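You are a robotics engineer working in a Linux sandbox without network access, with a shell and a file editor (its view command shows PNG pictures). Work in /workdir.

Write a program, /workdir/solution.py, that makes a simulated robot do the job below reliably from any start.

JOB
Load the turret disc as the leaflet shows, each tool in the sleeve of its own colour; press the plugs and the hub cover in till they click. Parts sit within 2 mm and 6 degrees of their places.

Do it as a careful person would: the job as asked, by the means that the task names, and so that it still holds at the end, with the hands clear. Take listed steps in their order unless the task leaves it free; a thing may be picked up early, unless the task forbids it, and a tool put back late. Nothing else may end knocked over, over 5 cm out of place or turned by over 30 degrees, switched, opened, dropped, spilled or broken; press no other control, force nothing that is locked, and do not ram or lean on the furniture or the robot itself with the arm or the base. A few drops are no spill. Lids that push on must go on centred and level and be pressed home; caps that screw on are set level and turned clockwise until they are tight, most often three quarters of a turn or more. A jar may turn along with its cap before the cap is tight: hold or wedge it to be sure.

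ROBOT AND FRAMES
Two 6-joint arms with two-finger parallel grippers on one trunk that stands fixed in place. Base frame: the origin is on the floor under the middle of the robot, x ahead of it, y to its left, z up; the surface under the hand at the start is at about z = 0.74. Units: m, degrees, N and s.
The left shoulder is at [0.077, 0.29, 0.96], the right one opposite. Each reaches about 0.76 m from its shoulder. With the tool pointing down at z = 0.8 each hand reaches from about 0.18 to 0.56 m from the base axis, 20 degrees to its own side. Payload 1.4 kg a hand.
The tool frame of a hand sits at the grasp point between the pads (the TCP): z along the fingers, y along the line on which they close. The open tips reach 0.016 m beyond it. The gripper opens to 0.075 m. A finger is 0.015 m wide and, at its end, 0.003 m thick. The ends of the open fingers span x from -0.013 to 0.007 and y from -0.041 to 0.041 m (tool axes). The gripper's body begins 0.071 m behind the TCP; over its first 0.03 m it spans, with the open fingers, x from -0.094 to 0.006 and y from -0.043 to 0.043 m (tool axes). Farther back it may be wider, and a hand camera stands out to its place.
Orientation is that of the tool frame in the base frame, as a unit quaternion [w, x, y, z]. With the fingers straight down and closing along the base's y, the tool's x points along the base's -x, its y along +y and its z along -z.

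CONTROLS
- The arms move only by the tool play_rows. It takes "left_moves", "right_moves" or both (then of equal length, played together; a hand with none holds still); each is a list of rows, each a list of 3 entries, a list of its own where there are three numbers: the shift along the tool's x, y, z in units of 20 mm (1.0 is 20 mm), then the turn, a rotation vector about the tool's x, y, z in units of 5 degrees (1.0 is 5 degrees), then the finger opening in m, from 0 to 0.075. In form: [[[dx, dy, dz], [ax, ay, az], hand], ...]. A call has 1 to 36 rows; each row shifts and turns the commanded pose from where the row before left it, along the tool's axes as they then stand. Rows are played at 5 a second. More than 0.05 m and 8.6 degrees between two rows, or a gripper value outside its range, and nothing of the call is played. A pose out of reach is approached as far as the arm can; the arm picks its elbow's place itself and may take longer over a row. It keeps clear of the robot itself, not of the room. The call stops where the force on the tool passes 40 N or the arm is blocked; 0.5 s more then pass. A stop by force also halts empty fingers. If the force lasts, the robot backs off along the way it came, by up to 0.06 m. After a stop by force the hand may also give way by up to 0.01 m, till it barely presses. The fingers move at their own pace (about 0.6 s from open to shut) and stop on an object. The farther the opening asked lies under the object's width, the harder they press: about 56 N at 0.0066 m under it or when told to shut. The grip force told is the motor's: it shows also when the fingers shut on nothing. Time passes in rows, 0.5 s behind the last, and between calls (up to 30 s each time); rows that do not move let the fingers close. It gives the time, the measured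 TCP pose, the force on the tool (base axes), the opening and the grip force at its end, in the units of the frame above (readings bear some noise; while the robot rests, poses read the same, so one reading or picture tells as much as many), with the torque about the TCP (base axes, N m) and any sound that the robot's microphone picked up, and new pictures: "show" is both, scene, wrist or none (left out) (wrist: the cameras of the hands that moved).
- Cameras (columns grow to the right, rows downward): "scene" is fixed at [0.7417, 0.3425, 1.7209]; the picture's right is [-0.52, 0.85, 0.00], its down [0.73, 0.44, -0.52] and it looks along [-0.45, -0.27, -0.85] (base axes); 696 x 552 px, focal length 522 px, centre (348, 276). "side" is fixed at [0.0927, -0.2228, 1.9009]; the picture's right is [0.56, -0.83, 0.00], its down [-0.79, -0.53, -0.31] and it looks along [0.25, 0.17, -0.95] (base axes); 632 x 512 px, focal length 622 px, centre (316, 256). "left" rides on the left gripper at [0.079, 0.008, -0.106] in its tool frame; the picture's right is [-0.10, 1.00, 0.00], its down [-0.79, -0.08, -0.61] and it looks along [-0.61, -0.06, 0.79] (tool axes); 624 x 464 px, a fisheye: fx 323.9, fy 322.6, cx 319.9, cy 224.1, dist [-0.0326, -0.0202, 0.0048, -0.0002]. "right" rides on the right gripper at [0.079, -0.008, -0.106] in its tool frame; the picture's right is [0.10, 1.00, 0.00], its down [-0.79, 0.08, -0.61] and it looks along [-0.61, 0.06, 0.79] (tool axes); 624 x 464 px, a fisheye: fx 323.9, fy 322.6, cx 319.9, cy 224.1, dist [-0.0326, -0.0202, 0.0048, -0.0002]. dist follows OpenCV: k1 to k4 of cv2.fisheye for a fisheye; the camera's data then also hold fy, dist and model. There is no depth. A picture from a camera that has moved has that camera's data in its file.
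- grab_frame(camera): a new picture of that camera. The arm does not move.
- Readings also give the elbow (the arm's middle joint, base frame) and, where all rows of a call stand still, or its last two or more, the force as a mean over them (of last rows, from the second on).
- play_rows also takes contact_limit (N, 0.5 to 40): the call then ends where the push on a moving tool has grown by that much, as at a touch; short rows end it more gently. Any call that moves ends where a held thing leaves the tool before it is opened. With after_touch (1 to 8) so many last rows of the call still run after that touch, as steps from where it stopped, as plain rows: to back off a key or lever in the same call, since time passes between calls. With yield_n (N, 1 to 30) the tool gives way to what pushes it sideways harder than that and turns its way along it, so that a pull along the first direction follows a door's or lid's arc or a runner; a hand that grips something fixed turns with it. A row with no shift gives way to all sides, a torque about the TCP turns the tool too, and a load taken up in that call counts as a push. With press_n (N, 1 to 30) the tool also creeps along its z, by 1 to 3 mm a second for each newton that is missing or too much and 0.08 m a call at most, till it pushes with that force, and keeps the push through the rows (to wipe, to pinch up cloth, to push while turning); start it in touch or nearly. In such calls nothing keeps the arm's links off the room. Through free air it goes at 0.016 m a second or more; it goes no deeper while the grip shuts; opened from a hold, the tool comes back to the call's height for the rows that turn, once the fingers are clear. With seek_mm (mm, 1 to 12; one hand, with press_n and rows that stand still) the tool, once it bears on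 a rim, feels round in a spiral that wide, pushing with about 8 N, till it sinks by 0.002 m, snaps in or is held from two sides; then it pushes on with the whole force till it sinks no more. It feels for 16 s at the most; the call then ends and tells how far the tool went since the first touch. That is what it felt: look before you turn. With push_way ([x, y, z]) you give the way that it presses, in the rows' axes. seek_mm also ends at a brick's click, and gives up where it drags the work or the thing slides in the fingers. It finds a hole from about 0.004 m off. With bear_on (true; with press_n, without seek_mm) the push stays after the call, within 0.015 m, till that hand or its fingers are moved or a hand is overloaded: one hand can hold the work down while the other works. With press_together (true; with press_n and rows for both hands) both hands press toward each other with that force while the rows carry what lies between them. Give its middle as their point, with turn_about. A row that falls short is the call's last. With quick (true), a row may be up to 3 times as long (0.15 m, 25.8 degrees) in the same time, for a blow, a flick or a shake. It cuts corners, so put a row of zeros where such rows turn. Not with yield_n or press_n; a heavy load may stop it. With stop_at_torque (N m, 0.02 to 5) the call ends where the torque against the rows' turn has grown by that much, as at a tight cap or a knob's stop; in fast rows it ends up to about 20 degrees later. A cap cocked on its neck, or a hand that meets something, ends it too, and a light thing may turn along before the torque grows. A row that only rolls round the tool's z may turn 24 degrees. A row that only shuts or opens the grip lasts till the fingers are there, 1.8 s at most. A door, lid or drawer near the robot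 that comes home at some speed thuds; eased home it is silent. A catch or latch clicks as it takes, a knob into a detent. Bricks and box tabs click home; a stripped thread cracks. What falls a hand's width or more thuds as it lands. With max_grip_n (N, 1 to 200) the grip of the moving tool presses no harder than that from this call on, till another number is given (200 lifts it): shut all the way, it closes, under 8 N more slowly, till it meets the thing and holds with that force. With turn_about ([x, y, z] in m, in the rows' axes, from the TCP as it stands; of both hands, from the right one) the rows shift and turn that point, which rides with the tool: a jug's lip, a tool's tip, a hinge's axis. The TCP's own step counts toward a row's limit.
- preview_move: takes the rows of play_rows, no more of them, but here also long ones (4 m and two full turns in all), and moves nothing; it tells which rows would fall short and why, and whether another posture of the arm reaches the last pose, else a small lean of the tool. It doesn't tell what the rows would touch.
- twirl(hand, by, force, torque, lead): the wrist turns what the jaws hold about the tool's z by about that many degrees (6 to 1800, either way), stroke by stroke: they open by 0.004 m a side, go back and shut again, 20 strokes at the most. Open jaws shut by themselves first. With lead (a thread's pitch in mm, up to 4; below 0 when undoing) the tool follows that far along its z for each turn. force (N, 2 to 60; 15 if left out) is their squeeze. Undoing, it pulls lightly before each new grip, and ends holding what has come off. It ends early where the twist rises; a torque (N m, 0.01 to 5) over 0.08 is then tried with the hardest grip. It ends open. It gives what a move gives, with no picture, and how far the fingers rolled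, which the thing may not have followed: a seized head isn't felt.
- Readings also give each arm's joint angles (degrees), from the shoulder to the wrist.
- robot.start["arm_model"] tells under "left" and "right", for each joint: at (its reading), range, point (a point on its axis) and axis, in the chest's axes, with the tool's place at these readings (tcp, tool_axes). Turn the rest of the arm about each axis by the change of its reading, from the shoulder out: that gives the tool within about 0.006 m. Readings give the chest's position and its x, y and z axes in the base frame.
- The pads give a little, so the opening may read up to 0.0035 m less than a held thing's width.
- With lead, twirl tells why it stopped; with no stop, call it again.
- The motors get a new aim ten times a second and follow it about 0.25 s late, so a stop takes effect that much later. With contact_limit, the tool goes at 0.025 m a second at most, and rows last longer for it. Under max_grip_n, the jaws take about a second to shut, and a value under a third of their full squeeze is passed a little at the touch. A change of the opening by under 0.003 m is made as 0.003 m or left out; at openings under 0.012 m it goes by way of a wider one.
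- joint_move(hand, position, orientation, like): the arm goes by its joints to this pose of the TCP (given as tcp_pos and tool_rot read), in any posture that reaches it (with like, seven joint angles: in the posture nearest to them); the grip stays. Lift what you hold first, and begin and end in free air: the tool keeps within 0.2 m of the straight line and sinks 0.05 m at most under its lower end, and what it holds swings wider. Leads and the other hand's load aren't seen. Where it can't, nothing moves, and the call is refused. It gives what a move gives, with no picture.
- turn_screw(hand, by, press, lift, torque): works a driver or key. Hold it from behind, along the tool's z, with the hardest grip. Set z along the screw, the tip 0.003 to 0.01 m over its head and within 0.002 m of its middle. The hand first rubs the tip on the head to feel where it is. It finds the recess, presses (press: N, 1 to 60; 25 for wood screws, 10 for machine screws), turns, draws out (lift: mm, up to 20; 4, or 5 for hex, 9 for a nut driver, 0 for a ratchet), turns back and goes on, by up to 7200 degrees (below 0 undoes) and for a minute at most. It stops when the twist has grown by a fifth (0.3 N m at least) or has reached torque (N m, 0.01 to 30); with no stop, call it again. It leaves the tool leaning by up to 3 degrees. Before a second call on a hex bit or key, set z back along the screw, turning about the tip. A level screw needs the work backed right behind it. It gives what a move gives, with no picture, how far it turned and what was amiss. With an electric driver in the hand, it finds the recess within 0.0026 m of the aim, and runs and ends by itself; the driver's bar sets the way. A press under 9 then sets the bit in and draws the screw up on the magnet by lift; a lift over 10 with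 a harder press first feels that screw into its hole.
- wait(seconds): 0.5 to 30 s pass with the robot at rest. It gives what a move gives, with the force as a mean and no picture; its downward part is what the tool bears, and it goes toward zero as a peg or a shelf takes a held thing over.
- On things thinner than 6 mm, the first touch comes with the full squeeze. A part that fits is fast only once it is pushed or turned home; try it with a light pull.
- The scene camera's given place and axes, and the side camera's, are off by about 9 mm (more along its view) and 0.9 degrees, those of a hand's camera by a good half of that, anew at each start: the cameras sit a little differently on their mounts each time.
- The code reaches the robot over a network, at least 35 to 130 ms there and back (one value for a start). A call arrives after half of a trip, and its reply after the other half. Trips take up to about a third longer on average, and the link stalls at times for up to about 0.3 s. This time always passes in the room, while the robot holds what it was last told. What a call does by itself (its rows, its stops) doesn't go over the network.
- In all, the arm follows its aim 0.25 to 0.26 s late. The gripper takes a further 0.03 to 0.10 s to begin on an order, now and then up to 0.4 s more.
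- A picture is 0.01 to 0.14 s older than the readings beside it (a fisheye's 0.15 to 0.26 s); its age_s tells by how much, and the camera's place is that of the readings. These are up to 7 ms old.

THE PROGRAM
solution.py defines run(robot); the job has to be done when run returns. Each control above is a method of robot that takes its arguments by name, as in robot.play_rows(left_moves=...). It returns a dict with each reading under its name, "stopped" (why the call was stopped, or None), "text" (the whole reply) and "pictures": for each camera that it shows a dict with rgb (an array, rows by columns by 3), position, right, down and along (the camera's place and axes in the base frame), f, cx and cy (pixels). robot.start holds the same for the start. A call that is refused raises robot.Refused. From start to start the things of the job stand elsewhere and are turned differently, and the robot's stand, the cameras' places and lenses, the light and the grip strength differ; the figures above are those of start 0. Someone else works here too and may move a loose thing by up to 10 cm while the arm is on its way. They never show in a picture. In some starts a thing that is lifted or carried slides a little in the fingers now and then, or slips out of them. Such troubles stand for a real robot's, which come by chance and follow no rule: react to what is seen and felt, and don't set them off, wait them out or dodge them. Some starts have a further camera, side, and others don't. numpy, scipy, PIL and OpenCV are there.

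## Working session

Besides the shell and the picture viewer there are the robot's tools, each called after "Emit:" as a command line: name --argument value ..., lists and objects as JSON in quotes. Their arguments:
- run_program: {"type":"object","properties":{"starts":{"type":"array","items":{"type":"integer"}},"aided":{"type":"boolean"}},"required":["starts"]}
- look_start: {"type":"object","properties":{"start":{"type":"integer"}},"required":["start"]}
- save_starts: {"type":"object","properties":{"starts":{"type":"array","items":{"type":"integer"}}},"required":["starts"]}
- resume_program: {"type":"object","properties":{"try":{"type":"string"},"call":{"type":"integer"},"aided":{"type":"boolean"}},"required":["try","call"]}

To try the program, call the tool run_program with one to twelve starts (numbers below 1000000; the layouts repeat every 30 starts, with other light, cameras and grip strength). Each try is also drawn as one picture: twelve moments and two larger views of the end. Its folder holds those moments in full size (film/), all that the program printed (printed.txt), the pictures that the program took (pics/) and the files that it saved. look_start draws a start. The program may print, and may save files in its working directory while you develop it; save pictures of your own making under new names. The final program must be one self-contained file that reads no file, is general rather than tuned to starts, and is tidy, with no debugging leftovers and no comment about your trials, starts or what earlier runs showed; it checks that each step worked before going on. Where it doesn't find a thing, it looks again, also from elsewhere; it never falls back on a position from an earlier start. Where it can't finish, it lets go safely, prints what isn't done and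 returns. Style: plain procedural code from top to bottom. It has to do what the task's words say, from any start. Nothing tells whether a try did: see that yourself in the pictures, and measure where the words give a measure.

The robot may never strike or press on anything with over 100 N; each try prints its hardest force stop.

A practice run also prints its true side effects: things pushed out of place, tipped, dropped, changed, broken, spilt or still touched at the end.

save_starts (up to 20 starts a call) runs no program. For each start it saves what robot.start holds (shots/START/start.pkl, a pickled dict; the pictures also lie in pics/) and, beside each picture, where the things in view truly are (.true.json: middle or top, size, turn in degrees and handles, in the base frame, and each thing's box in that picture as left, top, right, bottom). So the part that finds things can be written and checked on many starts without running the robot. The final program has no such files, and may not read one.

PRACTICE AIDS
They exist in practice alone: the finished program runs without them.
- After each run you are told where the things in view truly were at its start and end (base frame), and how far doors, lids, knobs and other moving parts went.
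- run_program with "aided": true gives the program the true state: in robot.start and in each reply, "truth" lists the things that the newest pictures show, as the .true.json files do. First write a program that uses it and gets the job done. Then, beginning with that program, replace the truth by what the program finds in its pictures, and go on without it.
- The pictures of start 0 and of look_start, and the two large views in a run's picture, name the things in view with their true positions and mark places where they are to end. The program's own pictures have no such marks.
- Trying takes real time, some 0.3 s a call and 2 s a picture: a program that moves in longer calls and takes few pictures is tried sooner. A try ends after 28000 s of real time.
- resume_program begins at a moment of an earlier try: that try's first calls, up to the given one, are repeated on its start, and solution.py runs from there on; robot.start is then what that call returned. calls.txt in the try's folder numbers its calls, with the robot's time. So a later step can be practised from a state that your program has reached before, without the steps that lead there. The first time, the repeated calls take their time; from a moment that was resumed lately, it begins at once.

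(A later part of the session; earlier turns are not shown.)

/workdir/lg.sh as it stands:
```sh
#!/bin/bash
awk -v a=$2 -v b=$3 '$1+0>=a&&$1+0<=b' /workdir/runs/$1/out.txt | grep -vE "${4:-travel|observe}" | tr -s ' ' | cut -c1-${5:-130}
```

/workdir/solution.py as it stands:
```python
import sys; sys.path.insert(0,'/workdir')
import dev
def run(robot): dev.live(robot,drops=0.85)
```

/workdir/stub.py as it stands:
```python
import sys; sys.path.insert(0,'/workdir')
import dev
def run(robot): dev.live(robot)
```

```bash
cd /workdir; ./lg.sh 039_start192 274 911 'travel|observe|confirm|grip|  down|missing|dip|push|slide|closely|LOST|in the way|NONE|seated' 150 | awk '!/found/ || !(s++%2)' | head -90
```

```text
 274 STEP 6 holder 1 sim 650 real 761 cpu 143
 278 PLAN holder 1 left c8.4 lean44 j456 -65,23,25>-76,6,5 gap8 at (679.1 390.5 740.2) STAGED (280.0 -290.0)
 288 shut (0.6 0.4 1.0) width 44.1
 290 DRILL holder (649.6 385.4 763.3)
 298 found holder (672.6 353.7 757.4) tilt 84 rating 1.28 share 0.72 TRUE off (-7.7 11.4 2.8) tilt 90
 304 SHOVE left c31.7 way-60 lean5 j3-6 58,-66,0,-11 tip(-25.5 44.2 -14.4) at (233.4 229.9 764.5)
 310 shoved (12.3 -22.9 2.1)
 311 shoved (13.2 -22.0 0.2)
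 318 found holder (279.5 198.4 764.2) tilt 90 rating 1.45 share 0.70 TRUE off (-1.5 3.8 -0.3) tilt 90
 325 SHOVE left c26.4 way105 lean14 j3-6 35,-50,0,-6 tip(9.3 -34.8 -13.9) at (254.0 294.8 764.6)
 331 shoved (-2.5 29.9 -3.2)
 332 shoved (-3.3 26.9 -3.0)
 339 found holder (293.1 295.3 764.1) tilt 90 rating 1.42 share 0.74 TRUE off (-3.0 4.1 -0.2) tilt 90
 346 SHOVE left c63.9 way-120 lean49 j3-6 -39,-75,-28,-54 tip(19.5 33.8 -9.8) at (701.9 319.2 764.1)
 355 shoved (-14.4 -24.1 -1.8)
 356 shoved (-14.3 -25.1 -0.3)
 362 found holder (649.4 331.2 762.1) tilt 90 rating 1.22 share 0.73 TRUE off (-5.1 11.6 0.0) tilt 90
 369 PLAN holder 1 left c40.5 lean134 j456 -55,-32,-42>-103,-22,-24 gap8 at (649.5 331.0 762.0) STAGED (270.0 -105.0)
 379 shut (0.2 -0.5 -1.0) width 44.1
 393 PLAN holder 1 right c11.1 lean56 j456 -87,32,-90>-111,-3,-1 gap8 at (271.4 -107.8 760.5) STAGED (330.0 240.0)
 401 shut (0.2 0.5 -0.5) width 44.1
 405 ! stopped in row 9 (right hand): the arm was blocked; the commanded pose is now the measured one stops so far: 1 | stopped in row 9 (right hand):
 418 PLAN holder 1 left c0.5 lean8 j456 -58,6,66>-39,-1,-3 gap8 at (331.3 240.2 740.2)
 422 shut (-0.8 -0.3 -0.2) width 44.1
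 433 seen (4.4 -1.6 -0.4)
 443 STEP 7 holder 6 sim 1186 real 1384 cpu 339
 445 SHOVE left c28.9 way-90 lean24 j3-6 35,-46,-12,-26 tip(-0.0 36.0 -13.7) at (234.7 214.4 764.6)
 451 shoved (0.7 -28.8 0.3)
 452 shoved (0.3 -28.4 -0.5)
 459 found holder (270.5 171.7 764.3) tilt 90 rating 1.32 share 0.70 TRUE off (-1.5 4.2 -0.3) tilt 90
 467 SHOVE left c27.0 way-105 lean14 j3-6 36,-51,-1,-21 tip(10.9 40.6 -13.9) at (246.8 305.7 764.6)
 473 shoved (-7.2 -29.2 -1.2)
 474 shoved (-6.5 -26.8 -0.5)
 480 found holder (290.8 275.5 764.4) tilt 90 rating 1.48 share 0.78 TRUE off (-3.3 4.0 -0.3) tilt 90
 484 ! None left hand out of reach, approached as far as the arm can: row 9 (row 9: the arm would meet the robot's body; short by 0.003 m and 5.0 degr
 490 SHOVE left c30.7 way45 lean14 j3-6 39,-52,-3,5 tip(-31.8 -31.8 -13.9) at (229.8 196.1 764.5)
 498 shoved (19.4 20.7 1.3)
 499 shoved (19.0 20.1 1.0)
 506 found holder (282.9 188.1 764.1) tilt 90 rating 1.41 share 0.73 TRUE off (-2.3 3.9 -0.3) tilt 90
 513 SHOVE left c20.2 way60 lean1 j3-6 59,-69,0,15 tip(-19.5 -33.8 -14.3) at (233.5 286.6 764.6)
 515 ! None left hand out of reach, approached as far as the arm can: row 6 (row 6: the arm would meet the robot's body; short by 0.005 m and 0.0 degr
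 521 SHOVE left c22.5 way30 lean13 j3-6 56,-61,5,18 tip(-46.8 -27.0 -14.2) at (233.4 286.7 764.6)
 524 ! None left hand out of reach, approached as far as the arm can: row 5 (row 5: the arm would meet the robot's body; short by 0.011 m and 0.0 degr
 532 SHOVE left c30.5 way45 lean13 j3-6 39,-53,-1,-4 tip(-31.8 -31.8 -13.8) at (241.3 211.0 764.2)
 537 shoved (18.5 24.0 0.5)
 538 shoved (19.4 22.2 -0.3)
 545 found holder (293.7 194.1 764.3) tilt 90 rating 1.41 share 0.73 TRUE off (-1.8 4.5 -0.3) tilt 90
 552 SHOVE left c22.2 way60 lean5 j3-6 58,-60,1,46 tip(-19.5 -33.8 3.9) at (233.5 286.6 764.6)
 559 found holder (291.0 276.7 764.4) tilt 90 rating 1.37 share 0.66 TRUE off (-3.7 2.2 -0.4) tilt 90
 566 SHOVE left c33.6 way15 lean14 j3-6 44,-55,0,-6 tip(-49.3 -13.2 -13.9) at (256.9 224.8 764.4)
 570 shoved (24.6 8.2 1.4)
 571 shoved (24.8 7.9 -0.1)
 578 found holder (311.2 207.8 764.3) tilt 90 rating 1.30 share 0.71 TRUE off (-2.6 4.0 -0.2) tilt 90
 588 SHOVE right c31.8 way75 lean34 j3-6 -23,-69,11,-7 tip(-8.5 -31.9 7.2) at (244.1 284.9 764.5)
 598 shoved (10.1 30.8 4.1)
 599 shoved (8.6 28.0 1.4)
 606 found holder (299.2 300.1 764.1) tilt 90 rating 1.37 share 0.77 TRUE off (-3.7 4.1 -0.3) tilt 90
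 612 SHOVE left c29.6 way-120 lean13 j3-6 33,-51,-9,-42 tip(18.0 31.2 -14.5) at (272.0 234.9 764.4)
 616 shoved (-13.3 -26.7 -1.7)
 617 shoved (-14.4 -23.7 -1.1)
 624 found holder (292.3 186.0 764.5) tilt 90 rating 1.34 share 0.73 TRUE off (-1.8 4.1 -0.4) tilt 90
 627 ! None left hand out of reach, approached as far as the arm can: row 12 (row 12: the arm would meet the robot's body; short by 0.006 m and 3.0 de
 635 SHOVE left c22.1 way30 lean2 j3-6 62,-70,-1,-25 tip(-33.8 -19.5 -14.2) at (241.8 309.9 764.6)
 644 shoved (19.2 15.4 0.9)
 645 shoved (19.3 14.4 0.5)
 651 found holder (315.1 306.8 764.1) tilt 90 rating 1.25 share 0.73 TRUE off (-3.5 4.3 -0.2) tilt 90
 658 SHOVE left c21.5 way-90 lean13 j3-6 39,-56,-7,0 tip(0.0 36.0 -20.5) at (253.0 229.2 764.3)
 663 shoved (-1.7 -29.0 0.5)
 664 shoved (-1.0 -28.8 -0.0)
 671 found holder (291.8 163.2 764.4) tilt 90 rating 1.29 share 0.73 TRUE off (-1.9 4.2 -0.3) tilt 90
 676 BUDGET
 676 FAILED holder 6
 676 STEP 8 holder 0 sim 2148 real 2459 cpu 776
 678 SHOVE left c20.3 way-90 lean14 j3-6 36,-51,-5,-32 tip(-0.0 42.0 -14.2) at (259.3 322.7 764.5)
 684 shoved (1.0 -28.6 -2.2)
 685 shoved (0.5 -27.3 -2.3)
 692 found holder (317.6 287.9 764.4) tilt 90 rating 1.38 share 0.75 TRUE off (-3.6 4.8 -0.3) tilt 90
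 700 SHOVE right c29.4 way90 lean26 j3-6 -1,-74,1,3 tip(0.0 -39.0 -11.4) at (259.2 198.0 764.5)
 706 shoved (6.6 27.7 1.4)
 707 shoved (6.5 27.8 0.8)
 714 found holder (295.9 186.9 764.3) tilt 90 rating 1.36 share 0.73 TRUE off (-2.5 4.3 -0.3) tilt 90
 717 ! None left hand out of reach, approached as far as the arm can: row 2 (row 2: the arm would meet the robot's body; short by 0.008 m and 0.0 degr
 719 ! None left hand out of reach, approached as far as the arm can: row 1 (row 1: the arm would meet the robot's body; short by 0.007 m and 0.0 degr
 721 ! None left hand out of reach, approached as far as the arm can: row 1 (row 1: the arm would meet the robot's body; short by 0.005 m and 3.0 degr
 725 SHOVE left c27.7 way120 lean14 j3-6 31,-50,6,13 tip(18.0 -31.2 -14.2) at (271.4 299.6 764.4)
 726 ! None left hand out of reach, approached as far as the arm can: row 2 (row 2: the arm would meet the robot's body; short by 0.006 m and 3.0 degr
 729 ! None left hand out of reach, approached as far as the arm can: row 1 (row 1: the arm would meet the robot's body; short by 0.007 m and 0.0 degr
 731 ! None left hand out of reach, approached as far as the arm can: row 1 (row 1: the arm would meet the robot's body; short by 0.005 m and 2.0 degr
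 735 ! None left hand out of reach, approached as far as the arm can: row 1 (row 1: the arm would meet the robot's body; short by 0.009 m and 2.0 degr
 737 ! None left hand out of reach, approached as far as the arm can: row 1 (row 1: the arm would meet the robot's body; short by 0.007 m and 0.0 degr
```

```bash
cd /workdir; cat t61.py; cat src/b_arm.py
```

```text
"""random fallen poses: can the planner recover?  t61.py first last"""
from t58 import *
TILT={'sleeve':[82,82,82,180],'tool':[90],'plug':[47,134,180],'cover':[180,0],'holder':[90]}
def case(seed):
    rng=np.random.default_rng(seed); s=int(rng.integers(30)); job=getjob(s); k=rng.integers(4,19) if rng.random()<0.88 else rng.integers(0,4)
    for name,st in STEPS[:k]:
        c=loose(job,name); c[rng.integers(len(c))].update(done=True,pose=seat_of(job,name,st))
    name,st=STEPS[k]; c=loose(job,name); part=c[rng.integers(len(c))]; seat=seat_of(job,name,st)
    for o in c:
        if o is not part: o['done']=True
    maps=relief(others(job,part)); tilt=rng.choice(TILT[part['kind']]) if name not in('white tool','orange tool') else 85
    for tr in range(400):
        u=rng.random()*(rng.random()<0.25); xy=(part['pose'][:2,3]*(1-u)+seat[:2,3]*u)+rng.normal(size=2)*(0.035+tr*0.0002)
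        P=tipped(part,pose([*xy,TABLE]),rng.random()*6.283,tilt*DEG); pts=carry(P,part['shape']['points'])
        if (under(maps,pts)[:,0]<TABLE+0.001).all() and is_over(job['fixtures'][0],pts).all(): break
    part['pose']=P; return job,part,seat,'%d L%d %s %d %s h%d'%(seed,s,name,tilt,xy.round(2),np.arctan2(P[1,2],P[0,2])/DEG)
if __name__=='__main__':
  for seed in range(*map(int,sys.argv[1:])):
    job,part,seat,txt=case(seed); out=[]; t=time.time(); c=finish(job,part['name'],seat,out)
    print(txt,'OK' if c is not None else 'FAIL','%.0fs'%(time.time()-t),' | '.join(' '.join(w for w in o.split() if not (w[0] in 'j' or ',' in w)) for o in out),flush=True)


# ---------------------------------------------------------------- where a hand truly is

# Per arm: 6 joint offsets, 4 sags (rad per 100 N m), 6 for the camera's mount, 6 for the arm's foot.
TUNE_MEAN = np.r_[np.zeros(6), 0.04, -0.2, 0.8, 1.7, np.zeros(10), -0.65 * DEG, 0]
TUNE_SPREAD = np.r_[np.array([0.8, 0.8, 0.8, 2, 2, 3]) * DEG, 0.08, 0.15, 0.4, 0.8,
                    0.004, 0.004, 0.007, [0.4 * DEG] * 3, 0.001, 0.001, 0.002, 0.4 * DEG, 0.4 * DEG, 0.01 * DEG]
BACKLASH = 0.12 * DEG
STIFFNESS = np.array([80, 80, 80, 10, 10, 10])


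def gravity_load(arm, q):
    frames = joint_frames(arm, q)
    at = [f[..., :3, 3] for f in frames]
    masses = (((at[2] + at[3]) / 2, 1.0, 2), (at[3], 0.5, 3), (at[4], 0.4, 4), ((frames[5] @ [-0.044, 0, -0.1, 1])[..., :3], 0.7, 5))
    return np.stack([sum((np.cross(centre - at[j], -9.81 * kg * UP) * frames[j][..., :3, axis]).sum(-1)
                         for centre, kg, link in masses if link >= j) for j, axis in ((1, 1), (2, 1), (3, 1), (4, 0))], -1)


def joint_error(arm, q, slack, tune):
    error = tune[:6] + 0 * q
    error[..., 1:5] += gravity_load(arm, q) * tune[6:10] / 100
    error[..., 0] -= BACKLASH * slack
    return error


def foot_error(arm, tune):
    return pose(arm["base"]) @ from_six(tune[16:]) @ pose(-arm["base"])


def modelled_tool(arm, q, slack, tune):
    return foot_error(arm, tune) @ forward(arm, q + joint_error(arm, q, slack, tune))


def camera_mount(arm, tune):
    return arm["mount"] @ from_six(tune[10:16])


def tool_now(arm):
    return arm["nudge"] @ modelled_tool(arm, arm["joints"], arm["slack"], arm["tune"])


def readings_for(arm, tool):
    """The joint readings at which the tool truly has this pose."""
    q = joints_for(arm, inverse(arm["nudge"] @ foot_error(arm, arm["tune"])) @ tool)
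    return q - joint_error(arm, q, arm["slack"], arm["tune"])


def joint_room(arm, q):
    room = np.minimum(q - arm["limits"][:, 0], arm["limits"][:, 1] - q).min(-1)
    return np.where(np.isnan(room), -1.0, room)


def push_offsets(arm, q, point):
    """How far each joint must be commanded past its angle for each newton of downward push at a point."""
    frames = joint_frames(arm, q)
    axes = [(frames[min(k, 4)][:3, axis], frames[min(k, 4)][:3, 3]) for k, axis in enumerate((2, 1, 1, 1, 0, 2))]
    return np.array([-np.cross(axis, point - pivot)[2] for axis, pivot in axes]) / STIFFNESS


def tool_pose(place, facing, lean):
    """A tool pose whose fingers point down and, by lean, toward the compass direction facing."""
    return pose(place) @ spin(2, facing) @ spin(1, -np.asarray(lean)) @ DOWN


def told_camera(picture):
    axes = np.stack([picture["right"], picture["down"], picture["along"]], 1)
    return pose(picture["position"], Rotation.from_matrix(axes).as_matrix())


def told_tool(reply, hand):
    return pose(reply[hand + "_tcp_pos"], Rotation.from_quat(np.roll(reply[hand + "_tool_rot"], -1)).as_matrix())


def take_readings(arm, reply):
    """Updates an arm's joint readings. A picture's camera place has more digits than the tool's pose, so it is preferred."""
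    hand = arm["hand"]
    told = told_tool(reply, hand)
    if hand in reply["pictures"]:
        camera = told_camera(reply["pictures"][hand])
        arm["pictures"] += 1
        arm["mount"] = arm["mount"] @ from_six(to_six(inverse(told @ arm["mount"]) @ camera) / arm["pictures"])
        told = camera @ inverse(arm["mount"])
    q = joints_for(arm, told)
    arm["slack"] = np.clip(arm["slack"] + (q[0] - arm["joints"][0]) / BACKLASH, -1, 1)
    arm.update(joints=q, width=reply[hand + "_width"])


def start_arm(start, hand):
    """An arm with all that is kept track of about it."""
    arm, told = make_arm(start, hand), told_tool(start, hand)
    arm.update(joints=joints_for(arm, told), command=joints_for(arm, told), trail=np.zeros(6), slack=0.0, opening=WIDEST)
    arm.update(tune=TUNE_MEAN.copy(), nudge=np.eye(4), mount=inverse(told) @ told_camera(start["pictures"][hand]), pictures=0)
    arm.update(side=1 if hand == "left" else -1, parked=True, held=None, barred=[])
    take_readings(arm, start)
    return arm


# ---------------------------------------------------------------- moving

class Dropped(Exception):
    """The held part has left the hand, or has caught on something and must be let go."""


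def rows_along(arm, path, opening):
    tools = forward(arm, np.concatenate([arm["command"][None], path]))
    steps = to_six(inverse(tools[:-1]) @ tools[1:])
    return {arm["hand"] + "_moves": [[(s[:3] / 0.02).tolist(), (s[3:] / (5 * DEG)).tolist(), float(opening)] for s in steps]}


def come_to_rest(job, arm, reply):
    """After a call was cut short, makes the pose that the hand has got to its commanded pose."""
    hand = arm["hand"]
    arm["command"], arm["trail"] = arm["joints"], np.zeros(6)
    try:
        job["robot"].joint_move(hand=hand, position=reply[hand + "_tcp_pos"], orientation=reply[hand + "_tool_rot"],
                                like=reply[hand + "_joint angles"])
    except job["robot"].Refused:
        job["robot"].wait(seconds=0.5)


def play(job, arm, path, picture=False):
    """Commands these joint angles, one set a row, and returns the last reply, with "short" set if the arm did not get through.

    Raises Dropped if the hand has lost its load."""
    path = np.array(list(path) + [path[-1]] * 2 * picture)
    while len(path):
        batch, path = path[:36], path[36:]
        show = "wrist" if picture and not len(path) else "none"
        reply = job["robot"].play_rows(**rows_along(arm, batch, arm["opening"]), show=show)
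        for each in job["arms"]:
            take_readings(each, reply)
        sounds = [line for line in reply["text"].split("\n") if line.startswith("heard")]
        job["clicked"] |= any("snap" in sound or "click" in sound for sound in sounds)
        arm["command"] = batch[-1]
        note_reply(job, arm, reply)  #dev
        reply["short"] = bool(reply["stopped"]) or "out of reach" in reply["text"]
        if reply["short"]:
            come_to_rest(job, arm, reply)
        if arm["held"] and (arm["width"] < arm["held_width"] / 2 or "left the tool" in reply["text"]):
            raise Dropped
        if reply["short"]:
            return dict(play(job, arm, [arm["command"]], True), stopped=reply["stopped"], short=True) if picture else reply
    return reply


def joint_path(arm, stops, pace=1.0):
    """Joint angles along straight lines through the stops, eased in and out and spaced to suit the rows."""
    fine = np.concatenate([stops[:1]] + [np.linspace(a, b, 40)[1:] for a, b in zip(stops[:-1], stops[1:])])
    tools = forward(arm, fine)
    steps = to_six(inverse(tools[:-1]) @ tools[1:])
    rows = np.maximum(np.linalg.norm(steps[:, :3], axis=1) / 0.04, np.linalg.norm(steps[:, 3:], axis=1) / (7.5 * DEG)) / pace
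    rows = np.maximum(rows, np.abs(np.diff(fine[:, 1:4], axis=0)).max(1) / (5.5 * DEG))
    rows = np.r_[0, np.cumsum(rows + 1e-9)]
    count = int(np.ceil(rows[-1])) + 2
    speed = np.minimum(np.minimum(np.arange(1, count + 1), np.arange(count, 0, -1)) / 2.5, 1)
    speed = speed if speed.sum() >= rows[-1] else np.insert(speed, count // 2, 1)
    return np.stack([np.interp(np.cumsum(speed) / speed.sum() * rows[-1], rows, joint) for joint in fine.T], 1)


def set_opening(job, arm, opening, picture=False):
    arm["opening"] = opening
    return play(job, arm, [arm["command"]], picture)


def swing(job, arm, stops, picture=False, pace=1.0):
    """Moves through these joint angles, leaving out those that the arm cannot take."""
    stops = [np.clip(q, *arm["commands"].T) for q in stops if not np.isnan(q).any()]
    return play(job, arm, joint_path(arm, np.array([arm["command"], *stops]), pace), picture)


def round_foot(arm, azimuth, radius, height, turn, lean):
    """A tool pose given about the arm's foot, with the angles in degrees toward the arm's own side."""
    azimuth = arm["side"] * azimuth * DEG
    return tool_pose([*(arm["base"] + radius * ring(1, azimuth)[0])[:2], height], azimuth + arm["side"] * turn * DEG, lean * DEG)
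```

```bash
cd /workdir; cat src/e_room.py; sed -n 1,60p t58.py; ls runs/039_start192 | head -50 | tr '\n' ' '
```

```text
# ---------------------------------------------------------------- free room

CELL, MAP_CORNER, MAP_SIZE = 0.002, np.array([-0.4, -1.2]), (800, 1200)
MARGINS = (0.0, 0.002, 0.004, 0.007, 0.011, 0.017)


def relief(things):
    """Maps of the things' heights, widened by each of the margins."""
    tops = np.full(MAP_SIZE, TABLE, np.float32)
    for thing in things:
        for part in thing["shape"]["solids"] if thing["name"] != "table" else ():
            cells = (carry(thing["pose"], part["corners"])[:, :2] - MAP_CORNER) / CELL
            box = tuple(slice(int(a), int(b) + 2) for a, b in zip(cells.min(0), cells.max(0)))
            planes = part["planes"] @ inverse(thing["pose"])
            rise = np.where(np.abs(planes[:, 2]) < 1e-4, 1e-4, planes[:, 2])
            levels = -((np.moveaxis(np.mgrid[box], 0, -1) * CELL + MAP_CORNER) @ planes[:, :2].T + planes[:, 3]) / rise
            top, bottom = levels[..., rise > 0].min(-1), levels[..., rise < 0].max(-1)
            tops[box] = np.maximum(tops[box], np.where(top > bottom, top, 0))
    discs = [np.hypot(*np.mgrid[-9:10, -9:10]) * CELL <= margin + CELL / 4 for margin in MARGINS]
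    return np.stack([cv2.dilate(tops, disc.astype(np.uint8)) for disc in discs], -1)


def under(maps, points):
    cells = np.clip(np.nan_to_num((points[..., :2] - MAP_CORNER) / CELL + 0.5).astype(int), 0, np.array(MAP_SIZE) - 1)
    return maps[cells[..., 0], cells[..., 1]]


def clearance(maps, points):
    """How many of the margins all these points keep."""
    return (under(maps, points) < points[..., 2:]).all(-2).sum(-1)


def skin(solids, spacing):
    """Points spread over the solids' surfaces."""
    points = [part["corners"] for part in solids]
    for corners in points[:]:
        for a, b, c in corners[ConvexHull(corners).simplices]:
            count = int(np.linalg.norm([b - a, c - a, c - b], axis=1).max() / spacing) + 1
            points.append([a + ((b - a) * i + (c - a) * j) / count for i in range(count + 1) for j in range(count + 1 - i)])
    points = np.concatenate(points)
    return points[np.unique(np.floor(points / spacing), axis=0, return_index=True)[1]]


FINGER_SKIN = np.concatenate([FINGERS[1]["solids"][0]["corners"], skin(FINGERS[1]["solids"][:1], 0.005),
                              skin(FINGERS[1]["solids"][1:], 0.009)])
PALM_SKIN = skin(PALM["solids"] + (block("dark", (0, 80), (-12, 12), (-122, -108)),), 0.013)
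CAMERA_SKIN = skin([block("dark", (-11, 11), (-11, 11), (-22, 0))], 0.007)
WRIST_SKIN = carry(spin(1, np.pi / 2), skin([rod("dark", 62, -35, 98)], 0.02))


def hand_points(arm, q, tools, *widths):
    """Points all over the fingers at these openings, the hand, its camera and the wrist; taken lower, the farther from the tips."""
    fingers = [(FINGER_SKIN + [0, width / 2, 0]) * [1, side, 1] for width in widths for side in (1, -1)]
    local = np.concatenate(fingers + [PALM_SKIN, carry(arm["mount"], CAMERA_SKIN)])
    doubt = 0.0005 + 0.035 * np.hypot(local[:, 0], local[:, 2] - 0.013)
    return np.concatenate([carry(tools, local) - doubt[:, None] * UP, carry(joint_frames(arm, q)[4], WRIST_SKIN) - 0.01 * UP], -2)


def leaning_readings(arm, tools, room=DEG):
    """Joint readings for these poses, each leaned outward as far as is needed to keep the joints in range."""
    x, y, _ = (tools[:, :3, 3] - arm["base"]).T
    about = pose(tools[:, :3, 3]) @ spin(2, np.arctan2(y, x))
    q = readings_for(arm, about[:, None] @ spin(1, -np.arange(0, 50, 0.25) * DEG) @ (inverse(about) @ tools)[:, None])
    fits = joint_room(arm, q) > room
    return np.where(fits.any(1)[:, None], q[np.arange(len(q)), fits.argmax(1)], np.nan)
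"""offline kinematic simulation of the whole decision logic"""
from t18 import *
lib.is_allowed=lambda *a: True
lib.note=lambda *a: None
def run_step(job,name,st,out):
    seat=seat_of(job,name,st)
    for k in range(3):
        p=choose_plan(job,[x for x in loose(job) if distance(x['pose'],job['disc']['pose'])<0.23 and gets_shut_in(job,x)])
        if not p: break
        out.append('EARLY %s %s '%(p['part']['name'],p['part']['pose'][:2,3])+desc(job,p)); p['part']['pose']=p['goal']
    return finish(job,name,seat,out)
def finish(job,name,seat,out):
    for k in range(10):
        p=next_plan(job,name,seat)
        if p:
            out.append(('' if p['part']['name']==name else 'BLOCKER '+p['part']['name']+' ')+('LAY ' if slant(p['goal'])>0.1 else '')+desc(job,p)); p['part']['pose']=p['goal']
            if not p['staged']: p['part']['done']=True; return p['cost']
        else:
            p=choose_shove(job,name)
            if not p: out.append('NO WAY'); return None
            out.append('SHOVE c%.0f'%p['cost']); p['part']['pose']=pose(p['way']*0.025)@p['part']['pose']
if __name__=='__main__':
  for s in map(int,sys.argv[1:]):
    job=getjob(s); t=time.time(); print('== layout',s,job['disc']['pose'][:2,3])
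    for name,k in STEPS:
        if not loose(job,name): continue
        out=[]; c=run_step(job,name,k,out)
        if c is None or any(w in ' '.join(out) for w in('EARLY','BLOCKER','SHOVE','LAY')) or max(float(o.split(' c')[-1].split()[0]) for o in out)>9: print('  %-14s'%name,k,' | '.join(out))
    print('  %.0f s'%(time.time()-t),flush=True)
calls.txt ck00.pkl ck01.pkl ck02.pkl ck03.pkl ck04.pkl ck05.pkl ck06.pkl ck07.pkl ck08.pkl ck09.pkl ck10.pkl ck11.pkl ck12.pkl ck13.pkl ck14.pkl ck15.pkl ck16.pkl ck17.pkl ck18.pkl film film.png find_0033.pkl find_0175.pkl find_0180.pkl find_0223.pkl find_0228.pkl find_0298.pkl find_0302.pkl find_0318.pkl find_0323.pkl find_0339.pkl find_0344.pkl find_0362.pkl find_0367.pkl find_0459.pkl find_0465.pkl find_0480.pkl find_0488.pkl find_0506.pkl find_0511.pkl find_0545.pkl find_0550.pkl find_0559.pkl find_0564.pkl find_0578.pkl find_0583.pkl find_0606.pkl find_0610.pkl find_0624.pkl 
```

```bash
cd /workdir; cp stub.py solution.py; rm -rf v/src_040; cp -r src v/src_040; df -h . | tail -1; du -sh runs
```

```text
/dev/vda        252G   20G   62G  25% /
18G	runs
```

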